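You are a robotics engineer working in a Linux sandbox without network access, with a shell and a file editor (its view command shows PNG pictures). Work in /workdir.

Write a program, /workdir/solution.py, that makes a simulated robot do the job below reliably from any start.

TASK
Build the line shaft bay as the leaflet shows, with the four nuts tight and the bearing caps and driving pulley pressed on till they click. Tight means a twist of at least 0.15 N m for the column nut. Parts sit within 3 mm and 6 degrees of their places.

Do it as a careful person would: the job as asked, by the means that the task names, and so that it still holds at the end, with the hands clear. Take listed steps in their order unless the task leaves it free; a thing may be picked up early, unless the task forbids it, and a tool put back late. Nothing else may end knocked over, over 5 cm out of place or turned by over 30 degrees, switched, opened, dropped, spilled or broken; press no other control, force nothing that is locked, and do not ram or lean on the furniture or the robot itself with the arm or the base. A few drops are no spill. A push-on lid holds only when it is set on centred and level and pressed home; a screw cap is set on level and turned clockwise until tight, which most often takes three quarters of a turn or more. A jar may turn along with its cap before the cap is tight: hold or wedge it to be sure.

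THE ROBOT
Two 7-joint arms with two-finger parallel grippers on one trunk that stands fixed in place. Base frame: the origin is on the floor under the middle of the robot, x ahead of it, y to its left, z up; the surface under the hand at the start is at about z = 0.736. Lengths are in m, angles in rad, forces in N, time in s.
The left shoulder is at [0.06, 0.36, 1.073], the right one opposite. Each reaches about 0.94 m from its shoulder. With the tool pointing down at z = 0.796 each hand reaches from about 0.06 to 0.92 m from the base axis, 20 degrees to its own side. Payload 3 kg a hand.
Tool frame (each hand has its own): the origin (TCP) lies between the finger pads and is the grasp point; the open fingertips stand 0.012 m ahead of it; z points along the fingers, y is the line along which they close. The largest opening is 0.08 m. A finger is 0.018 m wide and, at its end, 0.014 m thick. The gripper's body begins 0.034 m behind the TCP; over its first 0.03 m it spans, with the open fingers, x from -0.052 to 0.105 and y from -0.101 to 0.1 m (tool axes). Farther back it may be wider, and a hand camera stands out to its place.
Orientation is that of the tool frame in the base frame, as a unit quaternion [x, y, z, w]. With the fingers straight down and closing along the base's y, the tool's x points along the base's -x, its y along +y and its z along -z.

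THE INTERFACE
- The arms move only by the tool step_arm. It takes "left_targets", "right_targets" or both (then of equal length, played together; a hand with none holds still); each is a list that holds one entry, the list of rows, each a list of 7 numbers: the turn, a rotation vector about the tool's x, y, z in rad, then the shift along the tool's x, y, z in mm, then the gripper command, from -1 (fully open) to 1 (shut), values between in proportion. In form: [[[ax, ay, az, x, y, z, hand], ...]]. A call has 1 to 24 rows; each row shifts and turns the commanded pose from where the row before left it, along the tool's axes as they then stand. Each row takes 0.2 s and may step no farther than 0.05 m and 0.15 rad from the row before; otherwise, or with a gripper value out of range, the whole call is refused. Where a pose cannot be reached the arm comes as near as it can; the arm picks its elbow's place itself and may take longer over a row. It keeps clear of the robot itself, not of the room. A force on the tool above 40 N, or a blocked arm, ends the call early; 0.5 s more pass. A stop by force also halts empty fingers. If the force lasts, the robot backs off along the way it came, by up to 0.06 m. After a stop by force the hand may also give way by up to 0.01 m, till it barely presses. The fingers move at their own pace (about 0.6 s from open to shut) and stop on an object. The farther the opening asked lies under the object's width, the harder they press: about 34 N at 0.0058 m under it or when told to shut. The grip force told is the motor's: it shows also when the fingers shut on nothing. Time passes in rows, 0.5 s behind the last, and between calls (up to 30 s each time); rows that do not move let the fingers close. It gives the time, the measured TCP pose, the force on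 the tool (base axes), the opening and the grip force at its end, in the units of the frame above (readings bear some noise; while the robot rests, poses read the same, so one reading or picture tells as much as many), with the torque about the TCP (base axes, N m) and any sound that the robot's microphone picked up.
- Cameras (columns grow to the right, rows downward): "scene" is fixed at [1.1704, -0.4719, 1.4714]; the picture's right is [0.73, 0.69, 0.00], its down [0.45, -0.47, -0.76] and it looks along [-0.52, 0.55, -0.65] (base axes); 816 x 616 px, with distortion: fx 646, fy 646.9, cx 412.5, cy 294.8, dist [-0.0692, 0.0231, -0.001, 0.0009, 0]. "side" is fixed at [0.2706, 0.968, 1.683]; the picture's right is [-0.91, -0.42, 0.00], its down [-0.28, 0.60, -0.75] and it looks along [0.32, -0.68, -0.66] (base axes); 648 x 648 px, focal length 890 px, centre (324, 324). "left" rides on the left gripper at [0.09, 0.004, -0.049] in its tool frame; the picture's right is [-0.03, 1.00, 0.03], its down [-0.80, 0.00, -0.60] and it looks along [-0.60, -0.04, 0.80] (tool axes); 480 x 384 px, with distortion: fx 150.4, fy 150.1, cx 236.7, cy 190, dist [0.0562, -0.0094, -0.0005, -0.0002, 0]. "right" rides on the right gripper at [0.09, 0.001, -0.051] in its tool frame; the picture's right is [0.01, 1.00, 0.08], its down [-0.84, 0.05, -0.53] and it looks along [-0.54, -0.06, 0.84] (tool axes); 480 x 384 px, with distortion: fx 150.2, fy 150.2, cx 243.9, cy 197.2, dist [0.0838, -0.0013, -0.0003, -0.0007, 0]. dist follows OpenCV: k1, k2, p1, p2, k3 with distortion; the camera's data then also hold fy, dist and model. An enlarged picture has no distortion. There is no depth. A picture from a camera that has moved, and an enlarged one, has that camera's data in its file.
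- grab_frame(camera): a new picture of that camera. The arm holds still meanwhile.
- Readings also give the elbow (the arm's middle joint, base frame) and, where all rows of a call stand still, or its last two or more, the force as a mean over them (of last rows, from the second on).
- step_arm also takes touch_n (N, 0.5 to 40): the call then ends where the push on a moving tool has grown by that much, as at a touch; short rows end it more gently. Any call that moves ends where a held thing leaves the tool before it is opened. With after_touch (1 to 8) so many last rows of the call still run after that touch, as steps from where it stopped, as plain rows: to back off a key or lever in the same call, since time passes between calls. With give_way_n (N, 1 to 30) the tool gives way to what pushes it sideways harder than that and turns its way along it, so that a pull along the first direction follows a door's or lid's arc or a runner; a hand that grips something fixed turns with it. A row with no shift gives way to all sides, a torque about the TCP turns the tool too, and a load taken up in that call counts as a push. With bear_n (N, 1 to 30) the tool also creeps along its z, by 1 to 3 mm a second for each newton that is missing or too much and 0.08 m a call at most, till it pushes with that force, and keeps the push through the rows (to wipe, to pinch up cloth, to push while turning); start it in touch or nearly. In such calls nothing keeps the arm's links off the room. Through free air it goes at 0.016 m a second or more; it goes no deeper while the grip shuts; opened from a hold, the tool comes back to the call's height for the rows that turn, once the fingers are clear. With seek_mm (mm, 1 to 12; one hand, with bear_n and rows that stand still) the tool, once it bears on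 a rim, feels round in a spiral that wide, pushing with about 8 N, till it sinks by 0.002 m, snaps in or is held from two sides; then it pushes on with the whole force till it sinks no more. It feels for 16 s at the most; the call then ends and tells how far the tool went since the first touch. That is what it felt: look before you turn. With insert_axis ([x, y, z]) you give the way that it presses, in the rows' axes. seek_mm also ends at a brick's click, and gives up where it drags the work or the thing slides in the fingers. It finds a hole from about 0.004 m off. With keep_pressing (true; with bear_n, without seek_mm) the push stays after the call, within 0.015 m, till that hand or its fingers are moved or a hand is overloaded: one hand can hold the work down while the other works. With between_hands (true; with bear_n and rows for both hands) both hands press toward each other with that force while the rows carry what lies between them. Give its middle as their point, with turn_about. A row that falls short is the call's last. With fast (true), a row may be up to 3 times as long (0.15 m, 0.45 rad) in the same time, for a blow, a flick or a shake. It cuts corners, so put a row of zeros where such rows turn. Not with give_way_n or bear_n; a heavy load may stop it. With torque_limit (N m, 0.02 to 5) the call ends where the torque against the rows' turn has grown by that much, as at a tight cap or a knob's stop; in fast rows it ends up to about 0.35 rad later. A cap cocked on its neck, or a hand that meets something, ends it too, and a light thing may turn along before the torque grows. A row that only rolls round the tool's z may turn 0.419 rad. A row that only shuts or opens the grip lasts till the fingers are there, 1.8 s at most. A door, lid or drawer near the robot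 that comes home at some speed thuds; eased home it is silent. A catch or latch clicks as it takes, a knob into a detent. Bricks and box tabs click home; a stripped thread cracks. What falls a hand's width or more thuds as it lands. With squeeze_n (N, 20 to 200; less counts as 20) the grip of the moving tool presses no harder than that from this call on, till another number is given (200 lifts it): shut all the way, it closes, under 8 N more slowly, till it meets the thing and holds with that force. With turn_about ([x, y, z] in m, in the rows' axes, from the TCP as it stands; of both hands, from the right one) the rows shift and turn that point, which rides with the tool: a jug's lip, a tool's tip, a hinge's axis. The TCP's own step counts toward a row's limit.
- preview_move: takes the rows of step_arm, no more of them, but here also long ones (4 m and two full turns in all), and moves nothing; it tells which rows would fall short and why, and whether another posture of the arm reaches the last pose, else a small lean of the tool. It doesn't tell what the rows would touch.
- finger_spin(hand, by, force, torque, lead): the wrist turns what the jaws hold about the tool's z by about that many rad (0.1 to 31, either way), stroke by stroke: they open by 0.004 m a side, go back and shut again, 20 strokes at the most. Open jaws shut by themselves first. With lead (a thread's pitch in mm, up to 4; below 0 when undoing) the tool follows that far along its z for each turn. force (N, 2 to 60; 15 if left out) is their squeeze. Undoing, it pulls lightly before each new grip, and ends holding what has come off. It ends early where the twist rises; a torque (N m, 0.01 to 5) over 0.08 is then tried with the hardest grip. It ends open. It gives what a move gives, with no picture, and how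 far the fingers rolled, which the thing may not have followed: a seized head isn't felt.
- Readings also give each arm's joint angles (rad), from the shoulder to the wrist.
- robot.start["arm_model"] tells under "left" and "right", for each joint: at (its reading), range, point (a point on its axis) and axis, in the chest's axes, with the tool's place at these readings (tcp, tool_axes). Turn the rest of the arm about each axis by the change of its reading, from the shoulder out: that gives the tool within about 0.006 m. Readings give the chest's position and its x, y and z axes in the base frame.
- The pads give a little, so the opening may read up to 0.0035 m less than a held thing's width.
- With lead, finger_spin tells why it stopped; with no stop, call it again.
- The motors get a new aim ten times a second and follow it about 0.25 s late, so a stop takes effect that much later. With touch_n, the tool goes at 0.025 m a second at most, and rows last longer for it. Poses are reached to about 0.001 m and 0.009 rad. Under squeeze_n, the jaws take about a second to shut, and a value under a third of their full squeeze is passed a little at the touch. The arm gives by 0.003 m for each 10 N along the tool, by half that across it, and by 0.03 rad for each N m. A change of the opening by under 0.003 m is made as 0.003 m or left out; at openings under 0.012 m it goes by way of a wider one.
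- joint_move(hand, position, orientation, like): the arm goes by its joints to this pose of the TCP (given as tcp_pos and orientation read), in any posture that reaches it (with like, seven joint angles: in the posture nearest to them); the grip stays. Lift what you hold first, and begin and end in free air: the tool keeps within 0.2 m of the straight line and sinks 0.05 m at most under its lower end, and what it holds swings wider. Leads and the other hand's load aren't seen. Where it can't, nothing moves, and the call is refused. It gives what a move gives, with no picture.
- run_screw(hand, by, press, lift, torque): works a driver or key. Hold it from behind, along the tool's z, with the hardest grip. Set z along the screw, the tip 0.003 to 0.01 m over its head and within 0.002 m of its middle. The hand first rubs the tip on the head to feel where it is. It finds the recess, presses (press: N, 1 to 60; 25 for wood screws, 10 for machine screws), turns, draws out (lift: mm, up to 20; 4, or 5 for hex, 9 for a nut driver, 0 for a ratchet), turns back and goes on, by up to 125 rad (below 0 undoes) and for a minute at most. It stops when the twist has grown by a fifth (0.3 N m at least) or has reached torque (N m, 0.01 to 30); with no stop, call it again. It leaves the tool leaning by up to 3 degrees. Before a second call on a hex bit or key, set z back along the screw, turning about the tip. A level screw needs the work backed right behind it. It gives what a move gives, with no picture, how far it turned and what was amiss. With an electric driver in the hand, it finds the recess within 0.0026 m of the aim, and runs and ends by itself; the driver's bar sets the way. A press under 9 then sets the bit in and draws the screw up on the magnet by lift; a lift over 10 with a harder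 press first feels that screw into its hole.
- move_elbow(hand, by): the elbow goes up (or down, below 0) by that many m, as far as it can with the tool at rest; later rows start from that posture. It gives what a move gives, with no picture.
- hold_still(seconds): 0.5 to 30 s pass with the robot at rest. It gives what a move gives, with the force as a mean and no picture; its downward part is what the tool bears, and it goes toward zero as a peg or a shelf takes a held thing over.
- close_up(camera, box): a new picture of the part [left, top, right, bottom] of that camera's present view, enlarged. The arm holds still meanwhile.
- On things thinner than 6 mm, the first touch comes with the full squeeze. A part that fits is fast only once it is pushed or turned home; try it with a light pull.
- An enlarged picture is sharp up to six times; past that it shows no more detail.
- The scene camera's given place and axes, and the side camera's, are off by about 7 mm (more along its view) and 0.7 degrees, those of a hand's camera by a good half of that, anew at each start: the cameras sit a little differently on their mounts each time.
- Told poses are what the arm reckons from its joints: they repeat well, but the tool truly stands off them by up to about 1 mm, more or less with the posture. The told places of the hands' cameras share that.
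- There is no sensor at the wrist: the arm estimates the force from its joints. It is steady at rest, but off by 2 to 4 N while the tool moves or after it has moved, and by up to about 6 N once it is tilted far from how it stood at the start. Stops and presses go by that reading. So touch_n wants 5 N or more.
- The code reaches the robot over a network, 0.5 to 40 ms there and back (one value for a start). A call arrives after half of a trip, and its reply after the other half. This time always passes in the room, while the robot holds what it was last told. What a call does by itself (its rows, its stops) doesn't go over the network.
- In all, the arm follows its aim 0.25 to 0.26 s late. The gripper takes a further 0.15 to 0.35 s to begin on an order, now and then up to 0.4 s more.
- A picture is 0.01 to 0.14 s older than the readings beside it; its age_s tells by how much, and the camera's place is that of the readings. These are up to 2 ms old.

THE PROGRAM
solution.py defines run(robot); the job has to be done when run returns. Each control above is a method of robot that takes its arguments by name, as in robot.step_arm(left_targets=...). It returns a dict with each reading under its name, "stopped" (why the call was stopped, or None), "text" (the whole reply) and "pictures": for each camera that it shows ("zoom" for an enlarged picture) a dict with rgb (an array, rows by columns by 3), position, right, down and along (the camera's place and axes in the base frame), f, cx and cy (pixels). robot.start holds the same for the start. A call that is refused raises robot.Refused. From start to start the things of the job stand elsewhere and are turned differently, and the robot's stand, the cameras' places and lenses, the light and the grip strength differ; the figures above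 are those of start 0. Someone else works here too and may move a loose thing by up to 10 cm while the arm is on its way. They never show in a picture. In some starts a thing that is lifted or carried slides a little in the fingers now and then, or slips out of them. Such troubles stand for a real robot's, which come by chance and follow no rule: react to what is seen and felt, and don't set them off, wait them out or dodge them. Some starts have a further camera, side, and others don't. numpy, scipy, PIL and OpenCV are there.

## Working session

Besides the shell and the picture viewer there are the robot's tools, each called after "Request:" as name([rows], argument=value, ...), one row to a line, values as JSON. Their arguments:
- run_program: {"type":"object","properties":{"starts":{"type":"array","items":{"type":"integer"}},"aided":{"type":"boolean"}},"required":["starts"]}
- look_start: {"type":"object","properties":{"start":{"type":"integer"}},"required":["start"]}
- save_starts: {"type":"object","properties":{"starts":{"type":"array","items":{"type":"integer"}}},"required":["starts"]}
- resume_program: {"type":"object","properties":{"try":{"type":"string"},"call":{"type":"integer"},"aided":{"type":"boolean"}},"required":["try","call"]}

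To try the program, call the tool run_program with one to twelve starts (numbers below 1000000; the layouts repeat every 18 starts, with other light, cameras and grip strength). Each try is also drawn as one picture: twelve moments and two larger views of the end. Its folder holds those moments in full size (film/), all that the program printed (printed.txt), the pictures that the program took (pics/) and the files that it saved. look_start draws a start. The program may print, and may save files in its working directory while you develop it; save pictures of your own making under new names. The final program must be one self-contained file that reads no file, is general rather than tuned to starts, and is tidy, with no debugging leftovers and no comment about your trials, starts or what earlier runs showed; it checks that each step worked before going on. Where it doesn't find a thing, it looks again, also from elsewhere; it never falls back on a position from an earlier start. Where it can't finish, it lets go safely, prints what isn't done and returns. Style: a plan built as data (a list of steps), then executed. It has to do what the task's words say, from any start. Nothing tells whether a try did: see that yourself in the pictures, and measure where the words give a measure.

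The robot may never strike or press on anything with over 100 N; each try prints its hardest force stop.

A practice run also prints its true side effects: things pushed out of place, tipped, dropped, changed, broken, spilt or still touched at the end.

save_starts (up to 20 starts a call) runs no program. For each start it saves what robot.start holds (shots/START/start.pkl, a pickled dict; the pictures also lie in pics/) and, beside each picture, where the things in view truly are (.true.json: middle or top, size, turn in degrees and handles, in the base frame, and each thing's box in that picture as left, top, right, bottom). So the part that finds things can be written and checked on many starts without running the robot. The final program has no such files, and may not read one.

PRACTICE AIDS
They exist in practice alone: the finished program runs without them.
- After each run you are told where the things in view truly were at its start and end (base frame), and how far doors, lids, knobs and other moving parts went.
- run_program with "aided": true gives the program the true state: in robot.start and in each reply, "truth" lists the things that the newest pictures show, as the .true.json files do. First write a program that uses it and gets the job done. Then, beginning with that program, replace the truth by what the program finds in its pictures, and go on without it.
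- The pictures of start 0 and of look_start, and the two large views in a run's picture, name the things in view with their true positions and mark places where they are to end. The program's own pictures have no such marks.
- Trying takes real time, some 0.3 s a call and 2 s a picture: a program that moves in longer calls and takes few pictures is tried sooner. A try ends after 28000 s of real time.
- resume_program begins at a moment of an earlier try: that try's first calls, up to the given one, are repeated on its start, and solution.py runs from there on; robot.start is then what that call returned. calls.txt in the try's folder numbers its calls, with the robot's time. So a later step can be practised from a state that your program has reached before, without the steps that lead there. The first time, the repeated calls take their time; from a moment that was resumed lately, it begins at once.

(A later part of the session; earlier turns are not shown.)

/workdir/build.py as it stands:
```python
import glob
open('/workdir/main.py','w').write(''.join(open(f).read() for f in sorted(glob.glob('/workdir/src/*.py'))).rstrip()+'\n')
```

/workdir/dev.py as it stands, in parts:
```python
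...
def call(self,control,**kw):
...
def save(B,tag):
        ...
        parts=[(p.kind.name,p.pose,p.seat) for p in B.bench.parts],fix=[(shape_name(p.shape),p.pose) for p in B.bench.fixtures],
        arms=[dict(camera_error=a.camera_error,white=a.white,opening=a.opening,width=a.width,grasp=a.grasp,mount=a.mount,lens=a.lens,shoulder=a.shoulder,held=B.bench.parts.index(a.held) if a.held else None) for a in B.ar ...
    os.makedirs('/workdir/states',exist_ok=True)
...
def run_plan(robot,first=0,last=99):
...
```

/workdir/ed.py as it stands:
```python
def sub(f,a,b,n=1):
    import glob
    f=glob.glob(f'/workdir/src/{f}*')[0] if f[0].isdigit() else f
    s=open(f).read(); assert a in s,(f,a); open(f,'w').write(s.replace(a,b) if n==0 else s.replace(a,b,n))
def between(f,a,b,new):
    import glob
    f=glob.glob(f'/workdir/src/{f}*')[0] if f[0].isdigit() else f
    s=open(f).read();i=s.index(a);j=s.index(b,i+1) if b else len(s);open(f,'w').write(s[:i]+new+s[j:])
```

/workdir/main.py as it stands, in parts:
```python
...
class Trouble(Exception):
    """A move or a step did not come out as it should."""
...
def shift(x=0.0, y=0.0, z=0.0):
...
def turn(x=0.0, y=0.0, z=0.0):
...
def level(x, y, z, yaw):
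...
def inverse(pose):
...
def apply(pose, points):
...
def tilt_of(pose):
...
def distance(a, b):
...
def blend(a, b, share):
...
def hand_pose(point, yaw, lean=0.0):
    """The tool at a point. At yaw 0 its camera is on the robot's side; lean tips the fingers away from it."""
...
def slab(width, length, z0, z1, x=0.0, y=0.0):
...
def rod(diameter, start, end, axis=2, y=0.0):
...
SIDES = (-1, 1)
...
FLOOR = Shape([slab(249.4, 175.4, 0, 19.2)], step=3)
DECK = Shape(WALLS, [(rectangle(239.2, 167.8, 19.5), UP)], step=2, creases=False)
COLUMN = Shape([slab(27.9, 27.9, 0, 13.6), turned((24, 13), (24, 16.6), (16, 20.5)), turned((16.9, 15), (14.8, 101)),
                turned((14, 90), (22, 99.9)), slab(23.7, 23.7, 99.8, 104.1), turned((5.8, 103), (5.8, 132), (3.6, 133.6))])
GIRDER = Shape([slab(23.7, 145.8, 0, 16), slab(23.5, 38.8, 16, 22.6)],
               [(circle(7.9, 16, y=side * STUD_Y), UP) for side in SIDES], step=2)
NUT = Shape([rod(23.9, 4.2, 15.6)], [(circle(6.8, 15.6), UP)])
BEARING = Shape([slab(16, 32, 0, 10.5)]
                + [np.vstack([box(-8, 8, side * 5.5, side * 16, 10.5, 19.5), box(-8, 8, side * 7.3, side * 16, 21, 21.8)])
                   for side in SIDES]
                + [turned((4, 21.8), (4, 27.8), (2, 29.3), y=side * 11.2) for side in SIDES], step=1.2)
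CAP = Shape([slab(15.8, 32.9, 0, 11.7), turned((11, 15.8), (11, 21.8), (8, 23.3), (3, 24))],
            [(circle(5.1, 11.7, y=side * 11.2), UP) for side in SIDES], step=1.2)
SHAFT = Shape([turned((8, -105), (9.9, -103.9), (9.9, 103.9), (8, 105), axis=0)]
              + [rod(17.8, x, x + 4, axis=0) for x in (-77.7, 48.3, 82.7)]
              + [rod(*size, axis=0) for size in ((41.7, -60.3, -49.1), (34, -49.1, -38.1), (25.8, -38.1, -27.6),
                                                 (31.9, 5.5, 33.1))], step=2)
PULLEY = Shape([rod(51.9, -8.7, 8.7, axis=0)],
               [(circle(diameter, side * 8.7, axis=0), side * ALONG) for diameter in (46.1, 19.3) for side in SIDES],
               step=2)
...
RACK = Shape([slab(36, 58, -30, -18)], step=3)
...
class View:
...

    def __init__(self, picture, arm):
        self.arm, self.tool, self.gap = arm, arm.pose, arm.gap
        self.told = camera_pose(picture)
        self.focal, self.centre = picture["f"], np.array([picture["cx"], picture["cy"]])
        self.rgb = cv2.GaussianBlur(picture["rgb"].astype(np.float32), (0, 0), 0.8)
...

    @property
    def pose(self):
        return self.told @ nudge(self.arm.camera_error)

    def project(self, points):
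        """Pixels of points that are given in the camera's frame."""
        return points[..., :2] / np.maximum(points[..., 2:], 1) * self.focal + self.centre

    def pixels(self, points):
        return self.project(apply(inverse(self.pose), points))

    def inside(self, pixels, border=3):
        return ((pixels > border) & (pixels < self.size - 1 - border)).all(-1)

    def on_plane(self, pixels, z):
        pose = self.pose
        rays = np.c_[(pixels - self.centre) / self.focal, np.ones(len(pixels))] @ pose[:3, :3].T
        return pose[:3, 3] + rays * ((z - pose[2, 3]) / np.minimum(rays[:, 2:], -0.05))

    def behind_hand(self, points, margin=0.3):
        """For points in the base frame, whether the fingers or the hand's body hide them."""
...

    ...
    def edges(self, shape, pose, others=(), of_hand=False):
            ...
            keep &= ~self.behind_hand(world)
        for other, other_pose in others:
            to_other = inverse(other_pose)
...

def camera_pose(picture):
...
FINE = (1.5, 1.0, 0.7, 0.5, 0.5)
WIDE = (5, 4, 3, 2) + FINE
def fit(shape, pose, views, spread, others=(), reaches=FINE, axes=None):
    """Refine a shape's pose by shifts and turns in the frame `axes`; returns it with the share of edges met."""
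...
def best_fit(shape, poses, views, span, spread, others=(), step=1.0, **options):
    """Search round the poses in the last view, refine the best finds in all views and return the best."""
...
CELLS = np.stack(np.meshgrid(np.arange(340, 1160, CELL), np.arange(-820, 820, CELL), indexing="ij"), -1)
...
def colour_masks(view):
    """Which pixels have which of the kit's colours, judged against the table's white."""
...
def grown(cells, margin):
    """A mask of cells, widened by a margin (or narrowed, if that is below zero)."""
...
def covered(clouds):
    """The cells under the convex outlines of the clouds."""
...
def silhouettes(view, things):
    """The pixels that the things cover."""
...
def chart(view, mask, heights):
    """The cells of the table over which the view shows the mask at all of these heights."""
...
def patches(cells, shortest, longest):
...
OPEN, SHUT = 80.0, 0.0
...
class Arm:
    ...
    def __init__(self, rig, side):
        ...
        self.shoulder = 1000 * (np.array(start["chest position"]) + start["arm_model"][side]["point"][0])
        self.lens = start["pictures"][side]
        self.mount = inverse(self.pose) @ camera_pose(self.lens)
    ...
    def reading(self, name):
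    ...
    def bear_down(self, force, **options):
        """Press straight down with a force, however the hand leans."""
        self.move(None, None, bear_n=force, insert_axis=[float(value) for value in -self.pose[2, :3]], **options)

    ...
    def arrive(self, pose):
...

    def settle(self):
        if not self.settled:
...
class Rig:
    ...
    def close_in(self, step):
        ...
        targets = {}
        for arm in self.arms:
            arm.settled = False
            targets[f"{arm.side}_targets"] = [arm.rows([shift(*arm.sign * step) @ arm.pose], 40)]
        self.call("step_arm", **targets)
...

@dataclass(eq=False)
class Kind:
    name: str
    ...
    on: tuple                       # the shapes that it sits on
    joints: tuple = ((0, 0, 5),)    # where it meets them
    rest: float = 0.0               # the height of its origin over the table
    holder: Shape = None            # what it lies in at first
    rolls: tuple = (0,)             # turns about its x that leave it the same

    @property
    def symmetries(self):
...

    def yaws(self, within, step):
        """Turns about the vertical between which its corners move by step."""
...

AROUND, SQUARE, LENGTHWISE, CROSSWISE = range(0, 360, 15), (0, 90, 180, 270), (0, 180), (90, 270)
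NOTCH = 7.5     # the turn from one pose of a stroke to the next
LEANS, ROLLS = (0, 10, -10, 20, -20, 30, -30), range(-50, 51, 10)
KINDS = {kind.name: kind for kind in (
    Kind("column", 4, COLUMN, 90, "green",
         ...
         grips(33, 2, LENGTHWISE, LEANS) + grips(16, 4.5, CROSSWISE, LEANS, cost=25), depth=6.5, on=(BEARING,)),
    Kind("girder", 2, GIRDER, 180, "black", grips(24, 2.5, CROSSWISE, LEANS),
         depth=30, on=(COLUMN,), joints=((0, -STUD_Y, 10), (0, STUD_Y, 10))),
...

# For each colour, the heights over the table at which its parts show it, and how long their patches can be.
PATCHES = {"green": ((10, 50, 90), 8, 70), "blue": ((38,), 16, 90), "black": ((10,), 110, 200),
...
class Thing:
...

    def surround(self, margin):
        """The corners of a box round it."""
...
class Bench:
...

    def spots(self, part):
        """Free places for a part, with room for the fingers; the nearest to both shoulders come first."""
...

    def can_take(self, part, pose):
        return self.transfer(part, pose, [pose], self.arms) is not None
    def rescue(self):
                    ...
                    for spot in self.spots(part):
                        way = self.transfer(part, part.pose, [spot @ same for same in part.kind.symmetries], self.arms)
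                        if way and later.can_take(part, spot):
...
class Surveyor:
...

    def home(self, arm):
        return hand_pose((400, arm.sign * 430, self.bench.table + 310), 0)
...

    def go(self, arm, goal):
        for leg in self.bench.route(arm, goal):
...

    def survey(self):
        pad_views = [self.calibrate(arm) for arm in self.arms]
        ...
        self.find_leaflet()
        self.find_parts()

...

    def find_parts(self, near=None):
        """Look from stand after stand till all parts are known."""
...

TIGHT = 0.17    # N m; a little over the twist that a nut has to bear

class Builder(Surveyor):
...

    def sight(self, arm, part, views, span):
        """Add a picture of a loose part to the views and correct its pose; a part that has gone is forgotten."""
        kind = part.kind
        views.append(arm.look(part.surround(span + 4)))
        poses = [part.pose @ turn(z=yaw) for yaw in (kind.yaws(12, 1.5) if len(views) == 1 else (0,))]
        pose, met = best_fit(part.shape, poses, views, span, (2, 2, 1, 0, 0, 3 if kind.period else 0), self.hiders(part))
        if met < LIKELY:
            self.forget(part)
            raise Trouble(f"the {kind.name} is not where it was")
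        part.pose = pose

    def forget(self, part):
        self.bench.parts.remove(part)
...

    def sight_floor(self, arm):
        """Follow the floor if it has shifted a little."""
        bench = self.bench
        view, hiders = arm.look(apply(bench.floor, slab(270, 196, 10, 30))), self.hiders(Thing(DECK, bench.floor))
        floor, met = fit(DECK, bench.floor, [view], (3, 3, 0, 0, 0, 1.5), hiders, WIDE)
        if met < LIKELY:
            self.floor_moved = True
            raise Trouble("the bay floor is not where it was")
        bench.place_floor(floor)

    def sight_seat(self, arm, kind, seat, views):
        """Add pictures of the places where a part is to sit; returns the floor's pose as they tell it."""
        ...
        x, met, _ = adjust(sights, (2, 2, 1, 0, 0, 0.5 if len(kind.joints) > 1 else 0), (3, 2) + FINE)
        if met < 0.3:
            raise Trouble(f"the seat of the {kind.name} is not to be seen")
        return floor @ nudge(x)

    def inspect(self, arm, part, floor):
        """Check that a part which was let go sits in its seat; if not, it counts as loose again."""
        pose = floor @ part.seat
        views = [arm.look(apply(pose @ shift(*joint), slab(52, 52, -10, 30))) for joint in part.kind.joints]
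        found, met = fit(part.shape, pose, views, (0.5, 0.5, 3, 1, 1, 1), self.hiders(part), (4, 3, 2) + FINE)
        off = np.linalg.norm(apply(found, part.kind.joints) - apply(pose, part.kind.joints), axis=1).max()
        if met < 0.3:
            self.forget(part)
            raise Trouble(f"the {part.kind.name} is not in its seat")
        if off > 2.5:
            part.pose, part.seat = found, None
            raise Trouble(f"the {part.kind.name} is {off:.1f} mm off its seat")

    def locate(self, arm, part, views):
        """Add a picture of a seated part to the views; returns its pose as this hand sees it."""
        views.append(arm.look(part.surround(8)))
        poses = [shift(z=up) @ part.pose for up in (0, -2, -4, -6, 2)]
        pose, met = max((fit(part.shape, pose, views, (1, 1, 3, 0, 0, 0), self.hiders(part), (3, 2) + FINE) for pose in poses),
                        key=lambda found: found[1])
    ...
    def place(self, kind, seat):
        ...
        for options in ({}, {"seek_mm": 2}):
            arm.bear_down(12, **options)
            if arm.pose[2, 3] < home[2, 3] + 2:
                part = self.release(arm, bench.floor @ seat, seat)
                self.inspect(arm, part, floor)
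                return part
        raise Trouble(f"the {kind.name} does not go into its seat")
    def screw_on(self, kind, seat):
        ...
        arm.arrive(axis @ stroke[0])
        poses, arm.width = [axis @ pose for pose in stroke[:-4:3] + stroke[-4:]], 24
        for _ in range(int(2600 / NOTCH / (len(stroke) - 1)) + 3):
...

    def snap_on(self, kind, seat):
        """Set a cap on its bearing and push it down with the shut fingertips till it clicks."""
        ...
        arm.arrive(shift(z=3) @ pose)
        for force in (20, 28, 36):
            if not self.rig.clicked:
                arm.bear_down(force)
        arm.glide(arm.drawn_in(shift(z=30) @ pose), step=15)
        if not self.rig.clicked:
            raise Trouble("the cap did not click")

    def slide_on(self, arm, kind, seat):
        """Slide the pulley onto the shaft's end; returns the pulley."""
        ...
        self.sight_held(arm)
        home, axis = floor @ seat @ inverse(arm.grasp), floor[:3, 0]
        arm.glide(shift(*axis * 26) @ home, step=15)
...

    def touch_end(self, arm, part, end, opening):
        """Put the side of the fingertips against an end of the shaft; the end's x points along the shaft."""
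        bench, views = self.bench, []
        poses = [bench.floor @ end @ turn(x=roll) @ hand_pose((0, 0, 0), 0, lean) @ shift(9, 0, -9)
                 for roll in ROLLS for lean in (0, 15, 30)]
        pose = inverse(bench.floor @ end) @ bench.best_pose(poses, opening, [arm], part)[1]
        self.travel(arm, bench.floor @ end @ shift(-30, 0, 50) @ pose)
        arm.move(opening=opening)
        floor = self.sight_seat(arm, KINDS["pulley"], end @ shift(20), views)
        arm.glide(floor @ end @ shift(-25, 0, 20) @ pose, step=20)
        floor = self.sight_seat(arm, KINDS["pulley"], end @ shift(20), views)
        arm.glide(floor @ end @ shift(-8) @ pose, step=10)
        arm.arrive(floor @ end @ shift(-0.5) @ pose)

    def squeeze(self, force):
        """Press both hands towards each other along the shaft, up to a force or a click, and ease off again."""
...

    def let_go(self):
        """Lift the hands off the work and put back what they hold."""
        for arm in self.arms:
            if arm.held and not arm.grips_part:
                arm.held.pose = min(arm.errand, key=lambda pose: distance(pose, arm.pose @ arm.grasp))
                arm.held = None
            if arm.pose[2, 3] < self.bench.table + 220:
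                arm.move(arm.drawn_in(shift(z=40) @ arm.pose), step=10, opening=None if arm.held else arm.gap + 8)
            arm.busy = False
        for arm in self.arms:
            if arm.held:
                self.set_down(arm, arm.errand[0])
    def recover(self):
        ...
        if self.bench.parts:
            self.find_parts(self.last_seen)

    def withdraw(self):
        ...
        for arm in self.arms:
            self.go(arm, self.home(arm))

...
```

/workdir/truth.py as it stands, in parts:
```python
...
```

Request:
resume_program(try="020_start2", call=419, aided=true)

```text
start 2: the program ran to its end; ended at 686 s after 200 calls; force stops 0; side effects: none; picture: runs/021_start2/film.png
truly, at the start (base frame, m): bay floor middle [0.79, 0.14, 0.751], turned -73.0 degrees; bay column middle [0.73, 0.358, 0.803], turned -37.0 degrees; bay column middle [0.842, 0.407, 0.803], turned -58.0 degrees; bay column middle [0.882, 0.002, 0.803], turned -105.0 degrees; bay column middle [0.93, -0.096, 0.803], turned -65.0 degrees; bay girder middle [0.602, 0.428, 0.747], turned -97.0 degrees; shaft bearing middle [0.663, 0.36, 0.751], turned -80.0 degrees; bay girder middle [0.586, 0.562, 0.747], turned -77.0 degrees; shaft bearing middle [0.513, 0.34, 0.751], turned 85.0 degrees; line shaft middle [0.826, -0.127, 0.769], turned -175.0 degrees; column nut middle [0.624, 0.146, 0.744], turned -66.0 degrees; column nut middle [0.622, 0.235, 0.744], turned -77.0 degrees; column nut middle [0.614, 0.01, 0.744], turned -94.0 degrees; column nut middle [0.682, 0.033, 0.744], turned -36.0 degrees; bearing cap middle [0.588, 0.345, 0.748], turned -65.0 degrees; bearing cap middle [0.713, 0.457, 0.748], turned 138.0 degrees
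truly, at the end (base frame, m): bay floor middle [0.79, 0.14, 0.751], turned -73.0 degrees; bay column middle [0.82, 0.228, 0.823], turned -74.0 degrees; bay column middle [0.865, 0.085, 0.823], turned 18.0 degrees; bay column middle [0.716, 0.195, 0.823], turned -73.0 degrees; bay column middle [0.76, 0.052, 0.823], turned -73.0 degrees; bay girder middle [0.769, 0.211, 0.872], turned -73.0 degrees; shaft bearing middle [0.663, 0.36, 0.751], turned -80.0 degrees; bay girder middle [0.812, 0.068, 0.872], turned -73.0 degrees; shaft bearing middle [0.513, 0.34, 0.751], turned 85.0 degrees; line shaft middle [0.826, -0.127, 0.769], turned -175.0 degrees; column nut middle [0.624, 0.146, 0.744], turned -66.0 degrees; column nut middle [0.82, 0.228, 0.885], turned -98.0 degrees; column nut middle [0.614, 0.01, 0.744], turned -94.0 degrees; column nut middle [0.682, 0.033, 0.744], turned -36.0 degrees; bearing cap middle [0.588, 0.345, 0.748], turned -65.0 degrees; bearing cap middle [0.713, 0.457, 0.748], turned 138.0 degrees
[-91.0]
a 5,22,15,-4  -8,28,17,10  -5,17,10,-5  -4,21,19,-11  -1,20,16,3  -8,17,11,-3 [-93.0]
b 7,13,12,10  -7,25,21,7  9,14,10,-6  -16,9,5,-11  -2,8,6,7  -2,20,17,6 [-94.0]
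c -8,24,19,-1  7,23,19,5  4,25,21,-3  -5,18,13,-4  1,23,18,-1  -10,16,10,-3 [-97.0]
d -12,7,7,0  0,0,0,-5  -4,12,12,2  -10,15,14,-5  -7,9,8,-2  -5,8,7,-1 [-97.0]
undo [-14, -16, -11, -18, -22, -25, -28, -28, -34, -33, -31, -32, -39, -29, -22, -26, -26, -26, -25, -22] [-91.0]
redo [-12, -7, 15, 19, 17, 16, 18, 18, 14, 10, 8, 4, 0, -1, 6, 9, 16, 31, 23, 24, 18, 18, 20, 27, 21, 19, 17, 16, 9, 12, 12, 5, 6, 3, 6, 10, 14, 18, 20, 31, 19, 23, 17, 16, 23] [-98.0]
```

```bash
cd /workdir && python - <<'E'
from ed import *
# views remember what the hand held
sub('30','''        self.told = camera_pose(picture)
''','''        self.held = [(arm.held.shape, arm.pose @ arm.grasp)] if arm.held else []
        self.told = camera_pose(picture)
''')
sub('30','for other, other_pose in others:','for other, other_pose in [*others, *(held for held in self.held if held[0] is not shape)]:')
between('60','        for arm in self.arms:\n            if arm.held:\n                arm.held.pose','    def survey','''        return [(other.shape, other.pose) for other in self.bench.things(thing)
                if other.kind and distance(other.pose, thing.pose) < 200]

''')
# posture
sub('40','''        self.lens = start''','''        self.posture = self.reading("joint angles")
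        self.lens = start''')
sub('40','''    # reach
''','''    @property
    def contorted(self):
        """Whether the upper arm has rolled far, which takes the shoulder towards its stop."""
        return abs(self.reading("joint angles")[2]) > 1

    # reach
''')
sub('40','''    def settle(self):''','''    def straighten(self):
        self.rig.call("joint_move", hand=self.side, position=list(self.reading("tcp_pos")),
                      orientation=list(self.reading("orientation")), like=list(self.posture))

    def settle(self):''')
between('60','    def home(self','    def go(self','''    def rest(self, arm):
        """Bring an arm out of the way and into its usual posture."""
        home = hand_pose((430, arm.sign * 560, self.bench.table + 310), 0)
        if distance(arm.pose, home) > 15:
            self.go(arm, home)
        if arm.contorted and not arm.held:
            arm.straighten()

    def travel(self, arm, goal):
        """Bring a hand to a pose in free air, with the other one out of the way unless it is busy."""
        other = self.arms[arm is self.arms[0]]
        if not other.busy:
            self.rest(other)
        if arm.contorted and not arm.held:
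            self.rest(arm)
        self.go(arm, goal)

''')
sub('70','self.go(arm, self.home(arm))','self.rest(arm)')

# fallen parts
between('50','    def yaws(self','AROUND, SQUARE','\n')
sub('50','''    rolls: tuple = (0,)             # turns about its x that leave it the same
''','''    rolls: tuple = (0,)             # turns about its x that leave it the same
    fallen: tuple = ()              # how it lies on the table if it has tipped over
''')
sub('50','''@dataclass(eq=False)
class Kind''','''def side_grips(width, x, z, leans=(30, 45, 60), yaws=(0,)):
    """Grips on a part that lies with its x up; those that lean less than 90 degrees can stand it up again."""
    return [Grip(turn(z=yaw) @ hand_pose((x, 0, z), 90 + side * 90, side * lean), width, 80)
            for yaw, lean, side in itertools.product(yaws, leans, SIDES)]


def on_side(shape, height, droop=0.0):
    return shift(z=height) @ turn(y=-90 - droop) @ shift(*-shape.middle),


@dataclass(eq=False)
class Kind''')
between('50','KINDS = {','    Kind("girder"','''SLANTS = range(30, 151, 15)
KINDS = {kind.name: kind for kind in (
    Kind("column", 4, COLUMN, 90, "green",
         grips(24, 91.5, SQUARE, LEANS + (-40,)) + grips(6, 104, AROUND, LEANS + (40, -40, 50, -50, -60), back=6, cost=30)
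         + side_grips(24, 5, 103, SLANTS) + side_grips(16, 5, 55, SLANTS[1:-1], (0, -15, 15)) + side_grips(28, 3, 6, SLANTS[3:]),
         depth=10.5, on=(DECK,), fallen=on_side(COLUMN, 12.7, 1.4)),
    Kind("pulley", 1, PULLEY, 180, "blue", grips(52, -7, LENGTHWISE, LEANS, LEANS[:3]),
         depth=18, on=(SHAFT,), joints=((0, 0, 0),), rest=30, holder=RACK, rolls=ROLLS),
    Kind("nut", 4, NUT, 0, "warm", grips(24, 2.5, AROUND, LEANS + (-40,)) + side_grips(24, 4.5, 16.5),
         depth=7, on=(COLUMN, GIRDER), joints=((0, 0, 0),), fallen=on_side(NUT, 12)),
    Kind("bearing", 2, BEARING, 180, "warm",
         grips(32, 10.5, LENGTHWISE, LEANS) + grips(16, 10.5, CROSSWISE, LEANS, cost=15) + side_grips(32, 8.5, 16.5),
         depth=7, on=(GIRDER,), push=20, fallen=on_side(BEARING, 8)),
    Kind("cap", 2, CAP, 180, "warm",
         grips(33, 2, LENGTHWISE, LEANS) + grips(16, 4.5, CROSSWISE, LEANS, cost=25) + side_grips(33, 8.5, 16.5),
         depth=6.5, on=(BEARING,), fallen=on_side(CAP, 8)),
''')
sub('50','''    joints: tuple = ((0, 0, 5),)    # where it meets them
''','''    joints: tuple = ((0, 0, 5),)    # where it meets them
    push: float = 12.0              # the force, in N, that seats it
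''')
between('50','# For each colour','@dataclass(eq=False)\nclass Thing','''# A colour, the heights over the table at which its parts show it, and how long their patches can be.
PATCHES = (("green", (10, 50, 90), 8, 70), ("blue", (38,), 16, 90), ("black", (10,), 110, 200),
           ("any", (16,), 150, 280), ("warm", (10,), 12, 70))
FALLEN_PATCHES = (("green", (13,), 85, 170),)


''')
sub('50','''    def surround(self, margin):''','''    @property
    def middle(self):
        return apply(self.pose, self.shape.middle)

    @property
    def fallen(self):
        return tilt_of(self.pose) > 60

    @property
    def period(self):
        return 360 if self.fallen else self.kind.period

    def turnings(self, within, step):
        """Its pose, turned about the vertical by angles between which its corners move by step."""
        radius = np.linalg.norm((self.surround(0) - self.middle)[:, :2], axis=1).max()
        within = min(within, self.period / 2)
        count = int(within / np.degrees(step / radius) + 0.7)
        return [level(*self.middle, yaw) @ shift(*-self.middle) @ self.pose for yaw in np.linspace(-within, within, 2 * count + 1)]

    def surround(self, margin):''')
between('50','    def spots(','    def can_take','''    def spots(self, part, lie=np.eye(4)):
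        """Free places for a part, with room for the fingers; the nearest to both shoulders come first."""
        taken = covered(thing.cloud for thing in self.things(part))
        free = grown(self.top, -8) & ~grown(taken, 6)
        farther = np.max([np.linalg.norm(CELLS - arm.shoulder[:2], axis=2) for arm in self.arms], axis=0)
        costs = np.where(grown(taken, 34), np.inf, farther + 20 * grown(taken, 44))
        spots = []
        for yaw in np.arange(0, Thing(part.shape, lie, part.kind).period or 1, 15):
            footprint = covered([apply(level(*CELLS[20, 20], 0, yaw) @ lie, part.shape.corners)])[:41, :41]
            left = np.where(cv2.erode(free.astype(np.uint8), footprint.astype(np.uint8)), costs, np.inf)
            for _ in range(4):
                point = CELLS.reshape(-1, 2)[left.argmin()]
                spots.append((left.min(), level(*point, self.table, yaw) @ lie))
                left[np.linalg.norm(CELLS - point, axis=2) < 35] = np.inf
        return [spot for cost, spot in sorted(spots, key=lambda entry: entry[0]) if cost < np.inf]

    def stand_up(self, part, start, spot):
        """The best way to take the part from start and stand it on a spot, or None."""
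        return self.transfer(part, start, [spot @ same for same in part.kind.symmetries], self.arms)

    def draw_near(self, part):
        """A transfer that lays a fallen part where a hand can stand it up, or None."""
        for spot in self.spots(part, *part.kind.fallen):
            way = self.transfer(part, part.pose, [spot], self.arms)
            if way and self.stand_up(part, spot, spot @ inverse(*part.kind.fallen)):
                return way
        return None

    def choose(self, kind, seat, arms):
        """The best next transfer towards filling a seat, and whether it ends there and not at a spot on the way."""
        goals = [self.floor @ seat @ symmetry for symmetry in kind.symmetries]
        parts = [part for part in self.loose(kind) if distance(part.pose, goals[0]) < 30] or self.loose(kind)
        ways = [self.transfer(part, part.pose, goals, arms) for part in parts]
        choices = [(way.cost, way, True) for way in ways if way]
        for part in parts if not kind.holder else ():
            for tried, spot in enumerate(self.spots(part)):
                if any(cost < 45 + 10 * tried for cost, _, _ in choices):
                    break
                second = self.transfer(part, spot, goals, arms)
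                first = second and self.stand_up(part, part.pose, spot)
                if first:
                    choices.append((30 + first.cost + second.cost, first, False))
        if not choices:
            ways = [self.draw_near(part) for part in parts if part.fallen]
            choices = [(way.cost, way, False) for way in ways if way]
        if not choices:
            raise Trouble(f"no hand can bring a {kind.name} to its place")
        return min(choices, key=lambda choice: choice[0])[1:]

''')
sub('50','way = self.transfer(part, part.pose, [spot @ same for same in part.kind.symmetries], self.arms)','way = self.stand_up(part, part.pose, spot)')
between('60','    def find_parts(',None,'''    def find_parts(self):
        """Look from stand after stand till all parts are known."""
        for arm in self.stands(self.last_seen) if self.bench.missing() else ():
            self.scan(arm)
            if not self.bench.missing():
                self.bench.top |= covered([self.bench.cloud()])
                return
        if self.bench.missing():
            raise Trouble(f"a {self.bench.missing()[0].name} is not to be seen")

    def scan(self, arm):
        """Look closely at each patch of colour that no known thing accounts for."""
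        view, bench = arm.look(), self.bench
        masks, below = colour_masks(view), view.pose[:2, 3]
        bench.top |= chart(view, ~masks["any"], [bench.table]) & (np.linalg.norm(CELLS - below, axis=2) < 340)
        lost = self.last_seen is not None
        for colour, heights, shortest, longest in PATCHES + (FALLEN_PATCHES if lost else ()):
            kinds = [kind for kind in KINDS.values() if kind.colour == colour]
            cells = chart(view, masks[colour] & ~silhouettes(view, bench.things()), bench.table + np.array(heights))
            for point in patches(cells, shortest, longest):
                if np.linalg.norm(point - below) < 340 and set(kinds) & set(bench.missing()):
                    self.identify(arm, [Thing(kind.shape, shift(*point, bench.table) @ lie, kind) for kind in kinds
                                        for lie in (shift(z=kind.rest), *(kind.fallen if lost else ()))])

    def identify(self, arm, guesses):
        """Add to the bench whichever of the guessed parts fits best, if it fits well and is still missing."""
        bench, finds = self.bench, []
        foot = shift(*guesses[0].middle[:2], bench.table)
        corners = apply(inverse(foot), np.vstack([part.surround(0) for part in guesses]))
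        radius = np.linalg.norm(corners[:, :2], axis=1).max()
        span, step = 10 + radius / 6, 1.2 + radius / 80
        view = arm.look(apply(foot, rod(2 * (radius + span), 0, corners[:, 2].max())))
        for part in guesses:
            part.pose, met = best_fit(part.shape, part.turnings(180, 2 * step), [view], span,
                                      (3, 3, 0.5, 0, 0, 5 if part.period else 0), self.hiders(part), step)
            finds.append((met, part))
        met, part = max(finds, key=lambda find: find[0])
        if met > SURE and part.kind in bench.missing() and all(distance(part.pose, other.pose) > 15 for other in bench.parts):
            bench.parts.append(part)
            if part.kind.holder:
                bench.fixtures = [thing for thing in bench.fixtures if thing.shape is not part.kind.holder]
                bench.fixtures.append(Thing(part.kind.holder, part.pose))


''')
between('70','    def sight(self','    def forget','''    def sight(self, arm, part, views, span):
        """Add a picture of a loose part to the views and correct its pose; a part that has gone is forgotten."""
        views.append(arm.look(part.surround(span + 4)))
        pose, met = best_fit(part.shape, part.turnings(12 if len(views) == 1 else 0, 1.5), views, span,
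                             (2, 2, 1, 0, 0, 3 if part.period else 0), self.hiders(part))
        if met < LIKELY:
            self.forget(part)
            raise Trouble(f"the {part.kind.name} is not where it was")
        part.pose = pose

''')
between('70','    def sight_floor','    def sight_seat','''    def sight_floor(self, arm):
        """Follow the floor if it has shifted a little."""
        bench = self.bench
        view, hiders = arm.look(apply(bench.floor, slab(270, 196, 10, 30))), self.hiders(Thing(DECK, bench.floor))
        floor, met = fit(DECK, bench.floor, [view], (3, 3, 0, 0, 0, 1.5), hiders, WIDE)
        if met > SURE and np.abs(apply(floor, FLOOR.corners) - apply(bench.floor, FLOOR.corners)).max() > 2.5:
            bench.place_floor(floor)

''')
sub('70','''        if met < 0.3:
            raise Trouble(f"the seat''','''        if met < 0.3:
            self.floor_moved = True
            raise Trouble(f"the seat''')
between('70','    def inspect','    def locate','''    def inspect(self, arm, part, floor):
        """Check that a part which was let go sits in its seat; if not, it counts as loose again."""
        pose, stand, joints = floor @ part.seat, arm.pose, part.kind.joints
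        for aside in (0, 30, -30):
            if aside:
                self.go(arm, shift(z=25) @ stand @ shift(y=aside))
            views = [arm.look(apply(pose @ shift(*joint), slab(52, 52, -10, 30))) for joint in joints]
            found, met = fit(part.shape, pose, views, (0.5, 0.5, 3, 1, 1, 1), self.hiders(part), (4, 3, 2) + FINE)
            proud = (apply(found, joints) - apply(pose, joints))[:, 2].max()
            if met > LIKELY and proud < 3:
                return
        if met < LIKELY:
            self.forget(part)
            raise Trouble(f"the {part.kind.name} is not in its seat")
        part.pose, part.seat = found, None
        raise Trouble(f"the {part.kind.name} stands {proud:.1f} mm proud of its seat")

''')
sub('70','arm.bear_down(12, **options)','arm.bear_down(kind.push, **options)')
sub('70','''                self.inspect(arm, part, floor)
''','''                if not self.rig.clicked:
                    self.inspect(arm, part, floor)
''')
sub('40','self.move(None, None, bear_n','self.move(None, None, None, bear_n')
between('70','        poses, arm.width = [axis','    def snap_on','''        stroke, arm.width = [axis @ pose for pose in stroke], 24
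        swing, poses = NOTCH * (len(stroke) - 1), stroke[:-1:3] + stroke[-1:]
        for turned_by in np.arange(swing, THREAD + 900, swing):
            arm.glide(*(shift(z=-0.8) @ pose for pose in poses), opening=SHUT)
            if not arm.grips_part:
                self.forget(nut)
                raise Trouble("the nut is not on its stud")
            arm.glide(*poses[::-1], opening=opening)
            if turned_by > THREAD and self.try_twist(arm, stroke[:5], opening) > TIGHT:
                arm.glide(arm.drawn_in(shift(z=30) @ arm.pose), step=15)
                nut.pose, nut.seat = self.bench.floor @ seat, seat
                if self.locate(arm, nut, [])[2, 3] < nut.pose[2, 3] + 3:
                    return
                break
        raise Trouble("the nut is not tight on the girder")

    @staticmethod
    def try_twist(arm, poses, opening):
        """The twist that a nut bears without turning, from a short try at each of the poses."""
        twists = []
        for pose, onward in zip(poses, poses[1:]):
            arm.glide(pose)
            arm.glide(*(blend(pose, onward, share) for share in np.arange(0, 0.5, 0.07)), opening=SHUT)
            loaded = arm.twist
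            arm.move(opening=opening)
            twists.append(loaded - arm.twist)
        arm.glide(*poses[-2::-1])
        return np.mean(sorted(twists)[-2:])

''')
sub('70','TIGHT = 0.17    # N m; a little over the twist that a nut has to bear','THREAD = 2250.0  # a little over the turn that takes a nut down its stud\nTIGHT = 0.17     # a little over the twist, in N m, that it has to bear')
sub('70','''        for force in (20, 28, 36):
            if not self.rig.clicked:
                arm.bear_down(force)
''','''        for force in (20, 28, 36):
            arm.bear_down(force)
            if self.rig.clicked:
                break
''')
between('70','    def slide_on','        home, axis = floor @ seat','''    def sight_end(self, arm, end, pose):
        """Look at an end of the shaft from above and from beside a pose in its frame; returns the end's pose."""
        views, floor = [], self.bench.floor
        self.travel(arm, shift(z=65) @ floor @ end @ shift(-40) @ pose)
        self.sight_seat(arm, KINDS["pulley"], end, views)
        arm.glide(arm.drawn_in(floor @ shift(0, -70, 35) @ end @ shift(-30) @ pose), step=20)
        return self.sight_seat(arm, KINDS["pulley"], end, views) @ end

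    def slide_on(self, arm, kind, seat):
        """Slide the pulley onto the shaft's end; returns the pulley."""
        end, seat = seat @ turn(z=180), shift(-25) @ self.fetch(kind, shift(25) @ seat, [arm])[1]
        bench = self.bench
        floor = self.sight_end(arm, end, inverse(end) @ seat @ inverse(arm.grasp)) @ inverse(end)
        self.sight_held(arm)
''')
between('70','    def touch_end','    def squeeze','''    def touch_end(self, arm, part, end, opening):
        """Put the side of the fingertips against an end of the shaft; the end's x points along the shaft."""
        place = self.bench.floor @ end
        poses = [place @ turn(x=roll) @ hand_pose((0, 0, 0), 0, lean) @ shift(9, 0, -9) for roll in ROLLS for lean in (0, 15, 30)]
        pose = inverse(place) @ self.bench.best_pose(poses, opening, [arm], part)[1]
        if part.shape is SHAFT:
            place = self.sight_end(arm, end, pose)
        else:
            self.travel(arm, place @ shift(-30, 0, 50) @ pose)
            place = self.locate(arm, part, []) @ inverse(part.pose) @ place
        arm.glide(place @ shift(-25, 0, 20) @ pose, place @ shift(-8) @ pose, step=15, opening=opening)
        arm.arrive(place @ shift(-0.5) @ pose)

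''')
between('70','    def let_go','            if arm.pose[2, 3] < self','''    def let_go(self):
        """Lift the hands off the work and put back what they hold."""
        for arm in self.arms:
            if arm.held and not arm.grips_part:
                part, arm.held = arm.held, None
                part.pose = arm.pose @ arm.grasp
                if distance(part.pose, arm.errand[1]) < part.kind.depth + 3:
                    part.pose = arm.errand[1]
                else:
                    self.forget(part)
''')
sub('70','self.find_parts(self.last_seen)','self.find_parts()')
sub('dev.py',"lens=a.lens,","lens=a.lens,posture=a.posture,")
E
python build.py; python t12.py 15 | sed 's/ \[[lr0-9][^ ]*\]//g'; cat > t17.py <<'E'
# how often can a toppled part be recovered by the planner
from t12 import *
rng=np.random.default_rng(0);import collections
res=collections.Counter()
for s in map(int,sys.argv[1:]):
  for name in ('column','column','column','bearing','cap','nut'):
    B=mk(s);b=B.bench;K=KINDS[name];ps=b.loose(K);p=ps[rng.integers(len(ps))]
    seats=[st[3] for st in PLAN[2:] if st[2] is K]
    for st in PLAN[2:]:
        q=[q for q in b.loose(st[2]) if q is not p]
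        if not q: seat=st[3];break
        q[0].seat=st[3];q[0].pose=b.floor@st[3]
    yaw=rng.uniform(0,360);p.pose=level(*p.pose[:3,3],yaw)@shift(-p.shape.middle[2]-12)@K.fallen[0]
    if room_round(p.shape,p.pose,b.cloud(p))<1: continue
    out=[];t=time.time();m=p.middle[:2]
    for i in range(4):
        try: w,d=b.choose(K,seat,b.arms)
        except Trouble: out.append('NONE');break
        out.append(f'{w.arm.side[0]}{w.cost:.0f}w{w.grip.width}');p.pose=w.goal
        if d: break
    print(s,name,m,round(yaw),out,round(time.time()-t),flush=True)
E
(python t17.py 0 1 2 3 4 5 6 7 8 > /tmp/a.txt &  python t17.py 9 10 11 12 13 14 15 16 17 > /tmp/b.txt; wait); cat /tmp/a.txt /tmp/b.txt | sort -k2,2 -s
```

```text
15 RESCUE column[812.  88.]->[496.   0.] RESCUE bearing[824.   8.]->[480. -60.] RESCUE nut[582. -57.]->[520.  60.] c:r12 c:r7 c:r2 c:l71* g:l13 g:l45 n:r10 n:r0 n:l0 n:r2 b:r2 >:l3 b:r4 s:r3 c:l25 c:r40 p:r4 slack170 11
Still running in the background as job /tmp/bash_jobs.1000/9d0cd6b7ea69 (pid 1896).
```

```bash
cat /tmp/a.txt /tmp/b.txt | sort -k2,2 -s | tr -d "'[]," | paste - - 
```

```text
0 bearing 695. 295. 329 NONE 8	1 bearing 722. 141. 263 NONE 14
2 bearing 529. 361. 233 NONE 15	3 bearing 719.  67. 49 NONE 20
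4 bearing 785. 192. 116 NONE 1	5 bearing 641.  24. 283 NONE 13
6 bearing 800. 188. 19 NONE 16	7 bearing 715. -66. 131 NONE 7
8 bearing 532. 160. 358 NONE 15	9 bearing 679. 258. 329 NONE 6
10 bearing 843. 190. 263 NONE 2	11 bearing 693.  73. 233 NONE 8
12 bearing 609. 339. 49 NONE 14	13 bearing 703.  66. 116 NONE 15
14 bearing 614. 134. 283 NONE 5	0 cap 626. 303. 263 NONE 15
1 cap 790. 166. 311 NONE 5	2 cap 606. 329. 138 NONE 8
3 cap 823. 138. 189 NONE 1	4 cap 703. 168. 122 NONE 4
5 cap 612.  99. 316 r130w33 1	6 cap 717. 228. 71 NONE 21
7 cap 741.  59. 226 NONE 9	8 cap 731. 452. 166 NONE 8
9 cap 694. 137. 263 NONE 15	10 cap 740. 159. 311 NONE 5
11 cap 654. 134. 138 NONE 5	12 cap 757. 403. 189 NONE 1
13 cap 584.  83. 122 r133w33 2	14 cap 770. 119. 316 NONE 5
15 cap 629.  21. 71 NONE 23	0 column  958. -223. 97 NONE 4
0 column  805. -111. 15 NONE 136	0 column 751. 335. 293 l132w24 9
1 column 814.  84. 1 l133w24 15	2 column 764. 393. 10 l131w24 15
2 column 768. 427. 241 l131w24 2	3 column  910. -227. 247 NONE 5
3 column  939. -350. 140 NONE 7	4 column 797. 321. 320 l131w16 7
4 column 786. 303. 336 l130w24 8	4 column 951. 393. 206 NONE 5
5 column  764. -525. 82 r131w24 3	5 column 896.  83. 224 NONE 4
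6 column  906. -241. 162 r121w16 l129w24 15	6 column  903. -274. 83 NONE 11
7 column  892. -578. 108 NONE 6	7 column  905. -433. 242 NONE 4
8 column 836. 387. 180 l84w16 r133w16 16	8 column 798. 370. 223 l131w24 2
9 column  929. -436. 97 NONE 4	9 column 743.  90. 15 NONE 219
10 column  849. -374. 1 r132w16 11	12 column  995. -164. 140 NONE 4
13 column  790. -335. 320 r86w16 r131w24 62	13 column  779. -353. 336 r134w16 13
14 column  856. -543. 82 NONE 8	14 column 988. 202. 224 NONE 4
15 column  794. -468. 54 r83w28 l129w24 27	15 column 897.  49. 83 NONE 4
0 nut 645.  59. 196 NONE 10	1 nut 582. -41. 195 r127w24 2
2 nut 602. 146. 359 r129w24 5	3 nut  627. -167. 112 NONE 58
4 nut 656.  41. 141 NONE 16	5 nut  510. -177. 21 r131w24 5
6 nut 548. -62. 33 l128w24 5	7 nut  531. -176. 334 r129w24 5
9 nut 615.   5. 196 NONE 12	10 nut  575. -149. 195 NONE 23
11 nut  542. -201. 359 l130w24 5	12 nut 665. 138. 112 NONE 30
13 nut  631. -231. 141 NONE 30	14 nut  540. -189. 21 l128w24 5
15 nut 564. -69. 33 l128w24 6	
```

```bash
cd /workdir; kill -- -$(cat /tmp/bash_jobs.1000/9d0cd6b7ea69/pid); cat > solution.py <<'E'
import sys
sys.path.insert(0,'/workdir')
from dev import *
def run(robot): run_plan(robot)
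E
cp solution.py sol_dev.py
```

```text
(no output)
```

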